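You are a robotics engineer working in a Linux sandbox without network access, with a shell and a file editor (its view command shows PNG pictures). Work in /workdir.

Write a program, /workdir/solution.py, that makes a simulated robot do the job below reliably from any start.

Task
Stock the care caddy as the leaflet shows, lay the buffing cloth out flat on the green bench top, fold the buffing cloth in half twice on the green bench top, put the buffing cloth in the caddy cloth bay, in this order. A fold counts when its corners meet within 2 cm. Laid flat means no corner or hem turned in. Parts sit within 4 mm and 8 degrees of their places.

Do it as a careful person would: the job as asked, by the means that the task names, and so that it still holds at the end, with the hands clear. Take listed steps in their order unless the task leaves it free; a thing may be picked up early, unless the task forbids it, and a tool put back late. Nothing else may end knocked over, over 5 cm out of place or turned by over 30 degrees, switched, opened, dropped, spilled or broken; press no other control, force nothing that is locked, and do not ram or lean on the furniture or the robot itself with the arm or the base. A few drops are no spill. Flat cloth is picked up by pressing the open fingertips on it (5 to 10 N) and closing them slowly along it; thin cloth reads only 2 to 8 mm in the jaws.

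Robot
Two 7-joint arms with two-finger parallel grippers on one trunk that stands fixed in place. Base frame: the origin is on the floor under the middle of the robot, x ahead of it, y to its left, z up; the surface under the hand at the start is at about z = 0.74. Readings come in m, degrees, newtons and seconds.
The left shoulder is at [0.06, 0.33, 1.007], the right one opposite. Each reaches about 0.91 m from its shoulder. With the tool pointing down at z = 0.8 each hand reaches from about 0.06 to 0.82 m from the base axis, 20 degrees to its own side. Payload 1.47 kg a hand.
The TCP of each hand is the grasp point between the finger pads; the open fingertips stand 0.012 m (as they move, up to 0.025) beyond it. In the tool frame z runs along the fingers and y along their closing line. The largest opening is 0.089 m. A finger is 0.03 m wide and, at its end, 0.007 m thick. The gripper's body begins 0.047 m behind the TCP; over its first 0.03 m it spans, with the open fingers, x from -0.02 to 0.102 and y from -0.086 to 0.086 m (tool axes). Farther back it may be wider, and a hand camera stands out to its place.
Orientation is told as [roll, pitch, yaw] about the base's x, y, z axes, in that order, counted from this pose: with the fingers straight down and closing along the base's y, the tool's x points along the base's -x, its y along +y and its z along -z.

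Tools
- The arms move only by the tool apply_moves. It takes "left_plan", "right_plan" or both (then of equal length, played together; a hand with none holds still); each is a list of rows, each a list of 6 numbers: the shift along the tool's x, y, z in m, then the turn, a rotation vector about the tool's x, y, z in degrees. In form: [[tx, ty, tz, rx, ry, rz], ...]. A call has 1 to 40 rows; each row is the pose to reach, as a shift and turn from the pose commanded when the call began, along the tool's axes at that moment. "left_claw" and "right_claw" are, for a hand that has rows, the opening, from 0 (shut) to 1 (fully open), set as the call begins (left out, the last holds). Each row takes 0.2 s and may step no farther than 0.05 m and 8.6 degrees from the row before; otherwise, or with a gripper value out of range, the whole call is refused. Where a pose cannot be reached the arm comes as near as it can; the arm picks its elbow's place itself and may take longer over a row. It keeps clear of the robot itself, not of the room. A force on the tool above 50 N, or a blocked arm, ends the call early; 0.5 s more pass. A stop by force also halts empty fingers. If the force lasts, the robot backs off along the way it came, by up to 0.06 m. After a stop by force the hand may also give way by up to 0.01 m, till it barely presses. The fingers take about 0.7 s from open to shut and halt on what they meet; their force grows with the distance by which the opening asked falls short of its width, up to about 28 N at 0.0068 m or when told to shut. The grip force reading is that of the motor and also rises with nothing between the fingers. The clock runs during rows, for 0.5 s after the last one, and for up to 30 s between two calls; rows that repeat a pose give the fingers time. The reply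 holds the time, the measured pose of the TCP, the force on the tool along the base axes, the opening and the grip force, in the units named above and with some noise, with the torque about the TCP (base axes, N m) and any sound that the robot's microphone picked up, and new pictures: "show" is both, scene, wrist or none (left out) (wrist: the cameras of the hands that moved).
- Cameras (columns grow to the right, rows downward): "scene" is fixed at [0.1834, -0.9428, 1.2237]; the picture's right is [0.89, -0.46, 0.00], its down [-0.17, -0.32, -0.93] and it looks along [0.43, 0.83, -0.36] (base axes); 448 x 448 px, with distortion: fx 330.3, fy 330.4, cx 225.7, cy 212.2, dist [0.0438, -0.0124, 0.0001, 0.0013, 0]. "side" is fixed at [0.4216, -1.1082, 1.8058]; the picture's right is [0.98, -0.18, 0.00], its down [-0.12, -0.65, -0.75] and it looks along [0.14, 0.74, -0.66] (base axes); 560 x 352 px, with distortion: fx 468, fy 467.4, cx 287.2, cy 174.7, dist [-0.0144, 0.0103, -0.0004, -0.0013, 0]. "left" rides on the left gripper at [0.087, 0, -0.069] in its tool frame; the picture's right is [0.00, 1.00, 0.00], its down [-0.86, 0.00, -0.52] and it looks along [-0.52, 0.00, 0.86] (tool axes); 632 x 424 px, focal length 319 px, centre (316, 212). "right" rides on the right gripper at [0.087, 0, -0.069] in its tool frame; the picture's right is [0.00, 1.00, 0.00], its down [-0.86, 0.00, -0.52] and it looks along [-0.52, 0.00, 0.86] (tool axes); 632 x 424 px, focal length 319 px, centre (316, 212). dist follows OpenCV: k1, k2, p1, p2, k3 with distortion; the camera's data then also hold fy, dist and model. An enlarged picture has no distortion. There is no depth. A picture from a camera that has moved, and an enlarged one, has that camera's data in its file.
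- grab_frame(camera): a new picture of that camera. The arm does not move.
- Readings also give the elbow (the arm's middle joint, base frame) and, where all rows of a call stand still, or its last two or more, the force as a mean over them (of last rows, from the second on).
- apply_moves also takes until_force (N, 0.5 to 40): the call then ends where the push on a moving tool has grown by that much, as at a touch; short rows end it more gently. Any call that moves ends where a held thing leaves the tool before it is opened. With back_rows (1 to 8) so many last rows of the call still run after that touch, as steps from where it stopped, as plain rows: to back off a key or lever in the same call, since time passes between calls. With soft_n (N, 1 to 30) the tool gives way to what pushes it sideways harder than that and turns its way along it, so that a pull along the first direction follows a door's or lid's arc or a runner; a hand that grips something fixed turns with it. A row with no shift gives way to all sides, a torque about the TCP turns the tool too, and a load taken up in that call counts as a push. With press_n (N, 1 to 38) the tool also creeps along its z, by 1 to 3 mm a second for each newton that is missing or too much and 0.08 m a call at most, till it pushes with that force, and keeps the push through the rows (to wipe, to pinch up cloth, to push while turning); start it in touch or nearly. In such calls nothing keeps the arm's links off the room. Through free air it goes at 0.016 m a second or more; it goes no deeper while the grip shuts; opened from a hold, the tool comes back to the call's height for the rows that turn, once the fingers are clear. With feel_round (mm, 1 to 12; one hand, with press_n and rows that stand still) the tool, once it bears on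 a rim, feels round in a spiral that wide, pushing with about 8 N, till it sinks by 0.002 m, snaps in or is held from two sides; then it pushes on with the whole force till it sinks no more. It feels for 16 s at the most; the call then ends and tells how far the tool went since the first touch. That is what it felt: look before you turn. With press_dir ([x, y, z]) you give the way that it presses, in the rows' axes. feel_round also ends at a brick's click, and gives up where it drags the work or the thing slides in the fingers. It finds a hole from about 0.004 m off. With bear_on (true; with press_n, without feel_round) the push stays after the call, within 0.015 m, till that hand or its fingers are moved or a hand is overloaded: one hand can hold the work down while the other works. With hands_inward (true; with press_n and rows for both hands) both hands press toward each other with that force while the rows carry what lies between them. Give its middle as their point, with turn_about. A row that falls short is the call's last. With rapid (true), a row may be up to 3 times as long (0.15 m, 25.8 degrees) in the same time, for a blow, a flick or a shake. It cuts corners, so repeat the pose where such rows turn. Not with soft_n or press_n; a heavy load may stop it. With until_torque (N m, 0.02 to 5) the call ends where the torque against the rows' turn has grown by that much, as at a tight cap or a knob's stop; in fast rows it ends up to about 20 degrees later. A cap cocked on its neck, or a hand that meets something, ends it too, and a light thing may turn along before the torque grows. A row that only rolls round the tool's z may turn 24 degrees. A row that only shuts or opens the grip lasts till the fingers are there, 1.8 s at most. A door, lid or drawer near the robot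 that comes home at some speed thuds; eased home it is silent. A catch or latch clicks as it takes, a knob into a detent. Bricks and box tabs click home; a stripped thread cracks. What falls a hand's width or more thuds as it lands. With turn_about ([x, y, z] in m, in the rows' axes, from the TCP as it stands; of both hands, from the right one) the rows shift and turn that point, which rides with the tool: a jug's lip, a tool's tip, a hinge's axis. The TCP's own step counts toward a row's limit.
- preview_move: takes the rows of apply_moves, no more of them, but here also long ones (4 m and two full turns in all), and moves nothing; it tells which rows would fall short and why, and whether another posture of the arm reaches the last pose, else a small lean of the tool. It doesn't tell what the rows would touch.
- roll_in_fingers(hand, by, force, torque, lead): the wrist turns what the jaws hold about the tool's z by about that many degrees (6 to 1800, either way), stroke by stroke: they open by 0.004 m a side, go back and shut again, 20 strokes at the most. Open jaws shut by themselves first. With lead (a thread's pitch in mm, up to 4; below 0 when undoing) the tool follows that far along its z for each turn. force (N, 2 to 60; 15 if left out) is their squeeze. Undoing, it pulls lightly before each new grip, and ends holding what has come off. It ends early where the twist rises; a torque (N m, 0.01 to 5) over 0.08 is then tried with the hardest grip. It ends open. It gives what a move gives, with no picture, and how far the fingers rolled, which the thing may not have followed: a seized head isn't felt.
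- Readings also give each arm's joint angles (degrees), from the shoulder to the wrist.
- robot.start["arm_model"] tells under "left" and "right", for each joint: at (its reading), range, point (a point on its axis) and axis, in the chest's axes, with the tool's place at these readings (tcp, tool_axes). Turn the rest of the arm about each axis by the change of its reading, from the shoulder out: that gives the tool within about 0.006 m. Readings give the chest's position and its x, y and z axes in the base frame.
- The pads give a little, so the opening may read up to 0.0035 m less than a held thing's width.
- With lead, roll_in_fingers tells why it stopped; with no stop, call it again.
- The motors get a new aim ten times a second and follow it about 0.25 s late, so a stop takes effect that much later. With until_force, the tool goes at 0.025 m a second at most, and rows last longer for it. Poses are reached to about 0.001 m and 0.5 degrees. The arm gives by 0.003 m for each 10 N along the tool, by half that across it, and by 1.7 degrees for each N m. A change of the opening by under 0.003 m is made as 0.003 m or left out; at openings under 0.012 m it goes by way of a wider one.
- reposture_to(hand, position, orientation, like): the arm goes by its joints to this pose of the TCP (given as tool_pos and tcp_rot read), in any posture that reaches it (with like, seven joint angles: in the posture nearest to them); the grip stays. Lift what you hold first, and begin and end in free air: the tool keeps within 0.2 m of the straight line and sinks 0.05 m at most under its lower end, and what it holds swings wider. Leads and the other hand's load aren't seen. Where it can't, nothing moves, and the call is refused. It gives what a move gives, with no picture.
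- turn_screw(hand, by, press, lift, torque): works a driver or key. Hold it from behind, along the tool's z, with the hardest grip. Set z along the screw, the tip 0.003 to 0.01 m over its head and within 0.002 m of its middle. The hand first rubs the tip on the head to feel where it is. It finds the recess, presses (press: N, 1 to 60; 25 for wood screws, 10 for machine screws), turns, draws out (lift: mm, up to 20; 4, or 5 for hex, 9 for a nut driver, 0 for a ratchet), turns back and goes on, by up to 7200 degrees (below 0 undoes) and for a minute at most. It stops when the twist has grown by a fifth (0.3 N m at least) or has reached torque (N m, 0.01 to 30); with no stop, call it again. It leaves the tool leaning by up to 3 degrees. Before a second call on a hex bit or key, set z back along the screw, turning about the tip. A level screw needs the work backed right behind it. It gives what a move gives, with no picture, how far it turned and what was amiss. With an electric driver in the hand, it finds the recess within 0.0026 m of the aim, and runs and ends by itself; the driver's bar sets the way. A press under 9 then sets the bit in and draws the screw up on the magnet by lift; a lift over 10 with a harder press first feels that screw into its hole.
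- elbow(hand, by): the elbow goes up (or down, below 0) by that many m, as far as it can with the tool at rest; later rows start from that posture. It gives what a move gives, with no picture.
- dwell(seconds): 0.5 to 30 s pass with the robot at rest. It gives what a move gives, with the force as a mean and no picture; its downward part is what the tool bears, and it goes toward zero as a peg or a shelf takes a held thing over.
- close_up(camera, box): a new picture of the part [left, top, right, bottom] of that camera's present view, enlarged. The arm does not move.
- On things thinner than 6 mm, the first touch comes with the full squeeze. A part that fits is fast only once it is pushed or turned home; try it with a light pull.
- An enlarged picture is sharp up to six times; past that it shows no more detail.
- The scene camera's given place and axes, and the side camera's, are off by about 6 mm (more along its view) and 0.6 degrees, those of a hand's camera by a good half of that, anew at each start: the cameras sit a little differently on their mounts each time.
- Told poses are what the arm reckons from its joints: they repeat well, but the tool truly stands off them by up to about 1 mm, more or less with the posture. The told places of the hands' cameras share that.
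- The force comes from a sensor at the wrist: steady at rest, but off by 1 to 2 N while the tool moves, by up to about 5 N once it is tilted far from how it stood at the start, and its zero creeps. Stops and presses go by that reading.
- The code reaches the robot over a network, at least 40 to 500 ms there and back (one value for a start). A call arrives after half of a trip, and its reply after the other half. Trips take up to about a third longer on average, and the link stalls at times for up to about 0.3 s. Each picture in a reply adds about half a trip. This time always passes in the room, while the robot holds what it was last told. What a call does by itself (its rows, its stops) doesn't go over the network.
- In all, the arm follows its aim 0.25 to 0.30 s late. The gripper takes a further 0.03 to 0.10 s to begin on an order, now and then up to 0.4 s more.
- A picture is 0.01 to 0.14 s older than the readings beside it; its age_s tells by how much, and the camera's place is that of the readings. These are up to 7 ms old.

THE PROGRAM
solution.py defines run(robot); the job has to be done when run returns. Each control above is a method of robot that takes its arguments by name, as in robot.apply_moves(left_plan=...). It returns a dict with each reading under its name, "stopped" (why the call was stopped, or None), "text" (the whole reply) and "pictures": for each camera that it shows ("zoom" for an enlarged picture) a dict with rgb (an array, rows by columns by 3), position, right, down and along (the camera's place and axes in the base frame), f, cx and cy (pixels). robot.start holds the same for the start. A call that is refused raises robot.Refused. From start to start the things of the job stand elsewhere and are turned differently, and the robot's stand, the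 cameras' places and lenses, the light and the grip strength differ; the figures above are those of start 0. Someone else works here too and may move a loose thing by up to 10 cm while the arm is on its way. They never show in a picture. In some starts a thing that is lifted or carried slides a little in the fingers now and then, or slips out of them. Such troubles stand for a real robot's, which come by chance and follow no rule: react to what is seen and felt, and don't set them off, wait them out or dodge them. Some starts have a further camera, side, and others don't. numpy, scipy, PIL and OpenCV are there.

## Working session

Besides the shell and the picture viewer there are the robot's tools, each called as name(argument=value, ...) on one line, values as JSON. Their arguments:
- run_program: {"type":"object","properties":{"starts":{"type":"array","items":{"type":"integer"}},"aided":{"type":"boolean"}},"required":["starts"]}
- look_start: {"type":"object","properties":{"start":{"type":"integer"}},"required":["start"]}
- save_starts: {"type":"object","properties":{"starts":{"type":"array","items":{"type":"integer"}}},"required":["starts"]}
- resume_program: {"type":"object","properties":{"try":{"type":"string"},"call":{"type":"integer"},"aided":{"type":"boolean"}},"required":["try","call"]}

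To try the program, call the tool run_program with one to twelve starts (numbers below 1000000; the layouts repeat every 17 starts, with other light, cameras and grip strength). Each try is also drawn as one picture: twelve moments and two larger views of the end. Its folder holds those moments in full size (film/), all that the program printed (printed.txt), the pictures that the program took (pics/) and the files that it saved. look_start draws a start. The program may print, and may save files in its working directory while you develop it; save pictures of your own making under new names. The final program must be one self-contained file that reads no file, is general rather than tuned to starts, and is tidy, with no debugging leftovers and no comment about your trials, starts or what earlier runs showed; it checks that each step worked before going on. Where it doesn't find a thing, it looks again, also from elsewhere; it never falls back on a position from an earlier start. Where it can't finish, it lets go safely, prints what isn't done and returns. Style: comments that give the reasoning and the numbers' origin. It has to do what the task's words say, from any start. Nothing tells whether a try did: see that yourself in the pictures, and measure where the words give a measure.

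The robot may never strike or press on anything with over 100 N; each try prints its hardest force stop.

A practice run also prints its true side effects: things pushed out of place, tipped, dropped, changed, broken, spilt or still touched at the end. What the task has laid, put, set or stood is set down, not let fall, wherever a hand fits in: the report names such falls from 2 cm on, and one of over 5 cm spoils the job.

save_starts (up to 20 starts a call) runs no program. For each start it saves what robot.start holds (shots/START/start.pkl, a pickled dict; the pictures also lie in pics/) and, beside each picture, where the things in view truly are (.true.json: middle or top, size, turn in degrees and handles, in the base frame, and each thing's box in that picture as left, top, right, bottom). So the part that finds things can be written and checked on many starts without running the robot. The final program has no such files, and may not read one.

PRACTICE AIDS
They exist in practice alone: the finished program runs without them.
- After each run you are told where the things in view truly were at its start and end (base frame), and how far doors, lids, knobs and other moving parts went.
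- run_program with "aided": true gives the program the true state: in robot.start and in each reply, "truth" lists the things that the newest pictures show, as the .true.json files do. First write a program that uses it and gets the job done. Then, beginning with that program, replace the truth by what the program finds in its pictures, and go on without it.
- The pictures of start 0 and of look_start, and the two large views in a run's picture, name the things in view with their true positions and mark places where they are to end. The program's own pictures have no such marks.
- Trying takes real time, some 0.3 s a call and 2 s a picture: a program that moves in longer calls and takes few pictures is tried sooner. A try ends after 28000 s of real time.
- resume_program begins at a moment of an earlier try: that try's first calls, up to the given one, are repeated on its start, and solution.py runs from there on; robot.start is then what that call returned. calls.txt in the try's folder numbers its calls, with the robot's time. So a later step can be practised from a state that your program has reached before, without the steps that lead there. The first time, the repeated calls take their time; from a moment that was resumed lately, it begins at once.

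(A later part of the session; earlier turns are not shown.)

```bash
cd /workdir && cp -r dev dev_bak14 && wc -l dev/*.py | tail -80 && sed -n 1,400p dev/g_cloth.py
```

```text
    10 dev/r2.py
    23 dev/r3.py
    13 dev/res.py
    18 dev/rows.py
    15 dev/show.py
    21 dev/story.py
    29 dev/sum.py
     8 dev/t_br.py
    39 dev/t_cad.py
     6 dev/t_cal.py
     9 dev/t_cm.py
    25 dev/t_col.py
    26 dev/t_col2.py
    12 dev/t_edge.py
     8 dev/t_er.py
    19 dev/t_f1.py
    24 dev/t_f2.py
    22 dev/t_f3.py
     7 dev/t_find.py
    12 dev/t_h2.py
    19 dev/t_heap.py
     7 dev/t_ih.py
    19 dev/t_item.py
    16 dev/t_item2.py
    10 dev/t_kin.py
    13 dev/t_l.py
     5 dev/t_l2.py
    18 dev/t_l3.py
    15 dev/t_lay.py
    18 dev/t_m.py
     9 dev/t_near.py
     8 dev/t_o.py
    60 dev/t_plan.py
    11 dev/t_prof.py
    12 dev/t_prof2.py
    14 dev/t_reach.py
    11 dev/t_rect.py
     6 dev/t_s.py
    21 dev/t_tab.py
    21 dev/t_v.py
    13 dev/t_w23.py
     4 dev/t_who.py
    31 dev/t_why.py
    19 dev/t_why2.py
    12 dev/t_wood.py
     6 dev/t_ws.py
     1 dev/v.py
    25 dev/wp.py
    21 dev/wr.py
    25 dev/x0.py
    14 dev/x1.py
    10 dev/x10.py
    32 dev/x11.py
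    14 dev/x12.py
    11 dev/x13.py
    14 dev/x14.py
    14 dev/x15.py
    10 dev/x16.py
    18 dev/x17.py
    22 dev/x18.py
    32 dev/x19.py
    21 dev/x2.py
    22 dev/x20.py
    25 dev/x21.py
    10 dev/x22.py
    55 dev/x23.py
    36 dev/x24.py
    68 dev/x25.py
    16 dev/x26.py
    37 dev/x27.py
    95 dev/x28.py
    28 dev/x3.py
    27 dev/x4.py
    36 dev/x5.py
    32 dev/x6.py
     9 dev/x7.py
    23 dev/x8.py
    18 dev/x9.py
    10 dev/xs.py
  4860 total


# ---------------------------------------------------------------------------
# Handling the cloth
# ---------------------------------------------------------------------------
def fingertips(point, rot):
    """The hand's pose with its nearly shut fingertips at that point. When it leans,
    the tips (0.03 by 0.024 m) come lowest with one corner, so that goes there."""
    low = -np.sign(rot[2, 0]) * rot[:, 0]
    corner = at(min(0.011, 0.065 * abs(low[2])) * low, 0.014 * low[2] - 0.012 * abs(rot[2, 1]))
    return point - tip_length(0.01) * rot[:, 2] - corner, rot


def part_of(paths, first, last):
    return {hand: path[first:last] for hand, path in paths.items()}


class Fingers:
    """Plans and makes the hands' moves with the cloth. A path is a list of poses: above the
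    place where the fingers take hold, on that place, and then on to where they let go."""

    BITE = 0.045        # the fingers are set down this far apart: a much shorter span will not buckle
    PRESS = 7.0         # N, of the 5 to 10 that the task gives
    LIGHT = 2.5         # N: too little to drag the lower of two layers along
    BESIDE = 0.008      # a finger that is to miss the cloth is set down this far from its edge
    PLEAT = 0.0018      # the jaws read more than this on a pleat,
    SINGLE = 0.0037     # and no more than this on a pleat of one layer
    LAYER = 0.0014      # the height of a layer under a fingertip
    # For a scoop of so many layers: the push (N), the most that the hand is tipped (radians), and the
    # range of the jaws' reading. The edge comes up as a pleat or, half as thick, upright.
    SCOOPS = {1: (5, 0.03, 0.0012, 0.0048), 2: (7, 0.12, 0.0023, 0.0068), 4: (6, 0.035, 0.005, 0.02)}
    BENT = np.radians(36)       # an elbow that is bent less leaves the arm no reach in reserve

    def __init__(self, bench):
        self.bench, self.rig = bench, bench.rig
        self.front = bench.caddy.pose[0] - 0.25 if bench.front is None else bench.front
        self.holding = []       # the hands that have the cloth

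    def fingertip(self, hand):
        pos, rot = self.rig.pose(hand)
        return pos + tip_length(0.01) * rot[:, 2]

    def held(self, hands=None):
        return all(self.rig.opening(hand) > self.PLEAT for hand in hands or self.holding)

    # -- planning -----------------------------------------------------------------------
    def clear(self, pose, opening):
        hand, (pos, rot) = hand_points(opening, 0.02), pose
        # `fingertips` has reckoned with the length of the shut fingers.
        pos = pos + (tip_length(0.01) - tip_length(opening)) * rot[:, 2]
        return (self.bench.clearance(hand, [(pos + 0.004 * UP, rot)]) > 0.002
                and all(block.distance(pos + hand @ rot.T).min() > 0.012 for block in self.rig.obstacles))

    def reach(self, hand, point, yaw, opening, partner, least):
        """The pose with the fingertips at the point, leant as little as its reach and the room allow; or None. To press
        on the cloth both fingertips have to be level, so there it leans only about the closing line. With the
        other hand close by at the heading `partner`, the wrist leans away from it, by `least` degrees at least."""
        rig, outward = self.rig, at(point - self.rig.chain[hand].shoulder, 0)
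        toward = bearing(outward) + 180 * (np.linalg.norm(outward) < 0.45) if partner is None else partner
        if point[2] < self.bench.caddy.height(point) + 0.003:
            toward = yaw + 180 * (abs(wrap(toward - yaw)) > 90)
        for lean in range(least, 41, 10):
            pose = fingertips(point, attitude(yaw, lean, toward))
            q = rig.chain[hand].posture(*pose, rig.SWIVELS[hand][0])
            if q is not None and rig.slack({hand: q}, [hand]) > 0.04 and q[3] > self.BENT and self.clear(pose, opening):
                return pose
        return None

    def route(self, hand, points, yaw, turned=0.0, openings=(BITE, 0.02), partner=None, least=0, turning=(1, 3)):
        """The path on which a hand comes down on the first point and goes through the others, turning by so many degrees
        between the two poses that `turning` numbers; or None. The openings are those at the first point and at the last."""
        poses = []
        aside = (0, -0.07 * (hand == "right" and "left" in self.holding), 0)     # from under the left forearm
        for i, point in enumerate([at(points[0], HOVER - 0.04) + aside] + points):
            by = np.interp(i, turning, (0, turned))
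            opening = openings[0] if i < 2 else openings[1] if i == len(points) else 0.01
            poses.append(self.reach(hand, point, yaw + by, opening, None if partner is None else partner + by, least))
            if poses[-1] is None or points[0][0] < self.front + 0.005:
                return None
        return poses

    def routes(self, hand, points, closing, *args, **options):
        """The paths for fingers that close along that heading, with the camera on either side; the more upright first."""
        yaws = sorted((closing + 90, closing - 90), key=lambda yaw: abs(wrap(yaw - 205)))
        routes = filter(None, (self.route(hand, points, yaw, *args, **options) for yaw in yaws))
        return sorted(routes, key=lambda poses: round(poses[1][1][2, 2], 1))

    def plan(self, routes):
        """Of each hand's routes, the first that go together, and the joint angles to begin them with."""
        for order in sorted(itertools.product(*(range(len(r)) for r in routes.values())), key=sum):
            paths = {hand: routes[hand][i] for hand, i in zip(routes, order)}
            joints = self.rig.rehearse(paths)
            if joints is not None:
                return paths, joints
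        return None

    def plan_for_one(self, points, *args, **options):
        """A plan for the hand that stays more upright on its way through the points; or None."""
        options = [(round(path[1][1][2, 2] + path[-1][1][2, 2], 2), hand, path) for hand in HANDS[::-1]
                   for path in self.routes(hand, points, *args, **options)]
        for _, hand, path in sorted(options, key=lambda o: o[0]):
            self.bench.park(OTHER[hand])
            plan = self.plan({hand: [path]})
            if plan is not None:
                return plan
        return None

    # -- taking hold ----------------------------------------------------------------------
    def press_on(self, paths, joints, bite=BITE, press=PRESS):
        """Set the open fingertips on the cloth, at the paths' second poses."""
        bench, rig = self.bench, self.rig
        hands = [hand for hand in HANDS[::-1] if hand in paths]

        def bring(order):
            for hand in order:
                for raised in (0, 0.15, 0):
                    bench.travel(hand, (paths[hand][0][0] + raised * UP, paths[hand][0][1]), grip=bite)
                    if rig.swing_elbow(hand, joints[hand]) and not raised:
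                        break

        try:
            bring(hands)
        except Failed:      # the hand that came first is in the other's way
            if self.holding:
                raise
            bench.park("right")
            bring(hands[::-1])
        short = tip_length(0.01) - tip_length(bite)
        for height, options in ((0.02, {"step": 0.03}), (0.003, {"step": 0.005, "until_force": 4})):
            rig.play({hand: [(paths[hand][1][0] + (height - short) * UP, paths[hand][1][1])] for hand in hands}, **options)
        self.holding = self.holding + hands
        rig.grip(hands, bite, rows=4, press_n=press)

    def pinch(self, paths, joints, press, thickest=1.0):
        """Pinch up the cloth from above. False, with the cloth smoothed down again and the hands
        clear, if a hand has nothing, or only the bare hem, which would slip out; or too much."""
        rig, hands = self.rig, list(paths)
        self.press_on(paths, joints, press=press)
        rig.grip(hands, 0.0, rows=5, press_n=press)
        self.debug("shut", hands)
        empty = [hand for hand in hands if not self.held([hand])]
        if empty and press == self.LIGHT:
            for opening in (self.BITE, 0.0):
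                rig.grip(empty, opening, rows=5, press_n=self.PRESS)
            self.debug("shut", hands)
        if self.held(hands) and max(map(rig.opening, hands)) <= thickest:
            return True
        rig.grip(hands, self.BITE, rows=4, press_n=3)
        self.lift_off(hands)
        return False

    def slide(self, stays, openings, press, rotation=None):
        """Go from the first of these openings through the others, pressing on the cloth. Of each hand, the
        finger on the side `stays` remains where it is. `rotation` gives the hand's axes at each opening."""
        rig = self.rig
        for before, opening in zip(openings, openings[1:]):
            paths = {}
            for hand, stay in stays.items():
                pos, rot = rig.pose(hand)
                side, after = np.sign(rot[:, 1] @ stay) / 2, rot if rotation is None else rotation(hand, opening)
                finger = pos + rot @ (0, side * before, tip_length(before))
                paths[hand] = [(finger - after @ (0, side * opening, tip_length(opening)), after)]
            rig.play(paths, step=0.011, grip=opening, hold=1, anyway=True, press_n=press)

    def scoop_point(self, edge, inward, taken):
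        return at(edge + (taken - self.BESIDE) / 2 * inward, BENCH)

    def scoop(self, plan, inwards, taken, layers):
        """Pinch up all the layers at an edge; from above, a pinch gets the top one alone. One finger holds them down, and
        the other, set on the bench beside the edge, pushes them up into a pleat. False, with the hands clear, if that fails."""
        rig, bite, (paths, joints), hands = self.rig, taken + self.BESIDE, plan, list(inwards)
        press, steepest, thinnest, thickest = self.SCOOPS[layers]

        def tipped(hand, opening):
            """So that the outer finger stays on the bench, lower than the inner one by the layers' height."""
            angle = min(layers * self.LAYER / (opening + 0.007), steepest)
            return turn(np.cross(inwards[hand], UP), angle) @ paths[hand][1][1]

        down = {hand: [path[0], (path[1][0] + tip_length(bite) * (path[1][1] - tipped(hand, bite))[:, 2], tipped(hand, bite))]
                for hand, path in paths.items()}
        self.press_on(down, joints, bite, press)
        self.slide(inwards, np.linspace(bite, 0, int(bite / 0.01) + 2), press, tipped)
        rig.grip(hands, 0, rows=4, press_n=press)
        self.debug("scoop", hands)
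        # The hem may butt on the outer finger and prop the jaws open. Met aslant, it folds.
        for hand, twist in itertools.product(hands, (20, -20)):
            if rig.opening(hand) > thickest:
                rig.grip(hand, 0.02, rows=3, press_n=2)
                rot = turn(UP, np.radians(twist)) @ tipped(hand, 0.02)
                rig.go(hand, self.fingertip(hand) - tip_length(0.01) * rot[:, 2], rot, anyway=True)
                rig.grip(hand, 0, rows=5, press_n=press)
                self.debug("scoop", [hand])
        if all(thinnest < rig.opening(hand) <= thickest for hand in hands):
            return True
        self.undo(inwards, taken)
        return False

    def undo(self, inwards, taken):
        """Open from a scoop as it was shut, which spreads the pleat out again."""
        self.slide(inwards, np.linspace(0.012, taken + self.BESIDE + 0.01, 4), 3)
        self.lift_off()

    def feel(self, plan):
        """The heights of the shut fingertips pressed on each place of the path. Each layer under them adds to it."""
        rig, ((hand, path),), heights = self.rig, plan[0].items(), []
        self.press_on(*plan, bite=0.0, press=5)
        for pos, rot in path[1:]:
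            if heights:
                rig.insist({hand: [(rig.pose(hand)[0] + 0.03 * UP, rot), (pos + 0.03 * UP, rot), (pos + 0.012 * UP, rot)]}, step=0.03)
                rig.go(hand, pos, rot, step=0.005, until_force=4, anyway=True)
            rig.grip(hand, 0.0, rows=5, press_n=5)
            heights.append(rig.pose(hand)[0][2] - pos[2])
        self.lift_off()
        return heights

    # -- carrying and letting go ----------------------------------------------------------
    def carry(self, paths, step=0.02):
        """Move the hands that hold the cloth. Where it slips from one, they go on all the same:
        every path ends with the cloth on the bench, well back from the edge."""
        for _ in range(3):
            if not self.rig.prepare(paths):
                raise Failed("the arms have no clear way with the cloth")
            stopped = self.rig.play(paths, step=step)["stopped"]
            self.debug("carried", list(paths))
            if not stopped:
                return
            if self.held():
                break
            paths = part_of(paths, -2, None)
        raise Failed("an arm was stopped with the cloth")

    def unroll(self, paths, pat=False):
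        """Open a little, and go on to the paths' last poses: the finger that trails pushes the pleat over."""
        hands = list(paths)
        self.debug("laid", hands)
        self.rig.grip(hands, 0.02, rows=2)
        self.rig.insist(part_of(paths, -1, None), step=0.01)
        if pat:
            self.rig.grip(hands, 0.02, rows=6, press_n=self.PRESS)
        self.lift_off(hands)

    def lift_off(self, hands=None):
        rig, hands = self.rig, hands or self.holding
        self.holding = [hand for hand in self.holding if hand not in hands]
        paths = {}
        for hand in hands:
            # A wrist at full stretch cannot rise; leaning the fingers outward brings it nearer.
            pos, rot = rig.pose(hand)
            lean = np.clip(np.radians(55) - rig.joints()[hand][3], 0, 0.2)
            paths[hand] = [(pos + 0.05 * UP, turn(unit(np.cross(pos - rig.chain[hand].shoulder, UP)), lean) @ rot)]
        rig.insist(paths, step=0.02)

    def set_down(self):
        """Lower what the hands still hold onto the bench, and let it go."""
        rig = self.rig
        for hand in self.holding:
            pos, rot = rig.pose(hand)
            path = {hand: [fingertips(at((max(pos[0], self.front + 0.1), pos[1]), self.bench.caddy.height(pos) + 0.02), rot)]}
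            if path[hand][0][0][2] < pos[2] and rig.prepare(path):
                rig.play(path, step=0.02, until_force=8)
        if self.holding:
            rig.grip(self.holding, self.BITE, rows=2)
            self.lift_off()


class Cloth(Fingers):
    """Lays the cloth flat, folds it and puts it away, with a look at it between any two moves.

    A pinch leaves a pleat in the jaws. So a hem is always carried over the rest of the cloth, which then trails
    behind the hands, and they go on when they have opened: the pleat unrolls forward, and no hem stays turned in."""

    HANGING = SIDE - Fingers.BITE               # from a pinch at a hem, so much hangs; the rest is in the jaws
    DRAWN = SIDE * np.sqrt(2) - Fingers.BITE    # and so much from a pinch at a corner

    def __init__(self, bench):
        super().__init__(bench)
        # The cloth's place is on the green top between the caddy and the wall, with room for a finger
        # all round. `near` is the x of its near hem, where the elbows still bend well, and `right` the y of its right one.
        self.near = max(self.front + 0.033, 0.29)
        self.right = 0.05 + max(bench.caddy.point((s * Caddy.HALF[0], Caddy.HALF[1]), 0)[1] for s in (1, -1))
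        self.middle = np.array([self.near + SIDE / 2, self.right + SIDE / 2, BENCH])
        self.spot = self.middle + (0.06, 0.03, 0)      # where to look for it first
        self.spent = []         # since it was last moved: points by which it could not be taken,
        self.wiped = []         # where it was wiped (from its middle) with its area before that,
        self.shifts = 0         # how often it has been slid along,
        self.misses = 0         # and how often a scoop has been tried at it
        self.known = []         # where its own corners are known to lie
        self.cornered = []      # the hands that hold it by one of its own corners, the surest last
        self.joins = 0          # how often a hand has reached for it since both were free
        self.way = heading(0)   # the way along which it was last trailed
        self.rest = None        # the path on which a hand that has kept its hold would have let go
        self.opened = False     # whether it lay mostly open already before it was last laid
        self.folds = None       # how often it has been folded since it lay flat; None if it is in disorder
        self.spines = []        # the ways that its folds face

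    def moved(self, spot):
        self.spot, self.rest = spot, None
        self.spent, self.wiped, self.known, self.shifts, self.misses = [], [], [], 0, 0

    # -- seeing -------------------------------------------------------------------
    def viewpoint(self, hand, spot):
        """A pose of that hand whose camera has the spot half a metre below it and 4 degrees
        above its axis, which is the middle of what the fingers leave free; or None."""
        own = heading(90 if hand == "left" else -90)
        options = itertools.product((0, 0.08, 0.16, 0.24), (20, 30, 40, 10), (0.52, 0.45), (180, 180 - 25 * own[1]))
        for aside, lean, height, yaw in sorted(options, key=lambda o: np.hypot(o[0], 0.008 * (o[1] - 24)) - o[2]):
            rot = attitude(yaw, lean, yaw + 180)
            eye = at(spot, BENCH + height) + height * np.tan(np.radians(lean - 27)) * heading(yaw) + aside * own
            pose = eye - rot @ CAMERA_AT, rot
            joints = next(self.rig.postures({hand: pose}, choices=1, room=0.05), None)
            if joints is not None and joints[hand][3] > self.BENT:
                return pose
        return None

    def hover(self, spot):
        """Bring a free hand's camera over the spot; the right one's is the better known. Gives that hand."""
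        for hand in HANDS[::-1]:
            if hand not in self.holding:
                if not self.holding:
                    self.bench.park(OTHER[hand])
                pose = self.viewpoint(hand, spot)
                if pose is not None:
                    self.bench.travel(hand, pose, grip=FULL_OPENING, hold=1)
                    return hand
        raise Failed("no hand can get its camera over the cloth")

    def outline(self, hand, view, z):
        rig, other = self.rig, OTHER[hand]
        pos, rot = rig.pose(other)
        arm = [pos + box_points(box, 0.05) @ rot.T for box in hand_boxes(rig.opening(other))]
        arm += [centre + radius * np.vstack([np.eye(3), -np.eye(3)]) * 1.3
                for centre, radius in zip(*rig.chain[other].spheres(rig.joints()[other])) if radius]
        mask = view.without(arm, base=self.bench.mask(view))
        pixels = Outline.paint(view, mask, view.without([self.bench.caddy.corners()], base=np.ones_like(mask)) == 0)
        return None if pixels is None else Outline(view, pixels, mask, z)

    def look(self):
        """The cloth's outline, from above and enlarged."""
        rig = self.rig
        for spot in (self.spot, self.middle, self.middle + (0.1, 0.15, 0), self.middle + (0, -0.25, 0)):
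            for last in (False, False, True):
                z = self.bench.caddy.height(spot) + (0.002, 0.004, 0.008)[self.folds or 0]      # the height of its edges
                hand = self.hover(spot)
                view = hand_view(rig, hand)
                outline = self.outline(hand, view, z)
                if outline is None:
                    break
                if outline.whole or last or self.holding or np.linalg.norm((outline.middle - spot)[:2]) < 0.02:
                    self.spot = outline.middle
                    rows, columns = np.nonzero(outline.pixels)
                    box = np.clip([columns.min() - 14, rows.min() - 14, columns.max() + 14, rows.max() + 14],
                                  0, view.rgb.shape[1::-1] * 2)
                    view = hand_view(rig, hand, rig.call("close_up", camera=hand, box=box.tolist()))
                    return self.outline(hand, view, z) or outline
                spot = outline.middle
        raise Failed("the cloth is not to be seen")

    def neat(self, outline, folds):
        """Whether this is the outline of the cloth lying flat (0), or in half once or twice. A hem
        turned in makes a side short. Corners 0.02 m apart make a side of the fold 0.01 m long."""
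        corners, stray = outline.quadrangle()
        sides = np.linalg.norm(corners - np.roll(corners, 1, 0), axis=1)
        sizes = SIDE * np.array([(1, 1, 1, 1), (1, 0.5, 1, 0.5), (0.5, 0.5, 0.5, 0.5)][folds])
        off = min(np.abs(sides - np.roll(sizes, shift)).max() for shift in (0, 1))
        skew = abs(np.linalg.norm(corners[0] - corners[2]) - np.linalg.norm(corners[1] - corners[3]))
        return outline.whole and stray < (0.011, 0.016, 0.016)[folds] and off < (0.01, 0.014, 0.014)[folds] and skew < 0.02

    def loose_corners(self, outline):
        """The corners of the folded cloth's outline at which its own corners lie: those away from the folds."""
        corners = outline.quadrangle()[0]
        return corners[np.argsort(corners @ sum(self.spines[:self.folds]))[:3 - self.folds]]

    def stacked(self, outline):
        """Whether all four layers reach into the loose corner, which no picture from above can
        tell. The fingertips are pressed on its last 0.014 m either way, and then farther in."""
        corners, (corner,) = outline.quadrangle()[0], self.loose_corners(outline)
        sides = sorted(corners - corner, key=np.linalg.norm)[1:3]
        for along, across in sorted(itertools.permutations(map(unit, sides)), key=lambda ways: abs(ways[0][0])):
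            point = at(corner + 0.007 * along - 0.001 * across, self.bench.caddy.height(outline.centre))
            plan = self.plan_for_one([point, point + 0.03 * along + 0.04 * across], bearing(along), openings=(0.0, 0.0))
            if plan is not None:
                edge, within = self.feel(plan)
                self.debug("felt", [], (edge * 10, within * 10))
                return edge > within - 0.7 * self.LAYER
        return True

    def tips(self, outline):
        """The outline's tips. Where a fold ends it may look like a corner, so what is known counts for more."""
        tips = outline.tips()
        for tip in tips if len(self.known) else ():
            tip.merit = 1.0 if np.linalg.norm((self.known - tip.point)[:, :2], axis=1).min() < 0.025 else 0.1 * tip.merit
        return tips

    # -- finding two corners of a hem -----------------------------------------------------
    def trail_points(self):
        """Where the cloth's tail comes down, and where the fingertips end that trail it across its place."""
        tail = np.array([max(self.near + 0.08, 0.42), self.right - 0.035, BENCH])
        return tail, tail + (self.DRAWN - 0.015) * heading(83)

    def draw_out(self, outline):
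```

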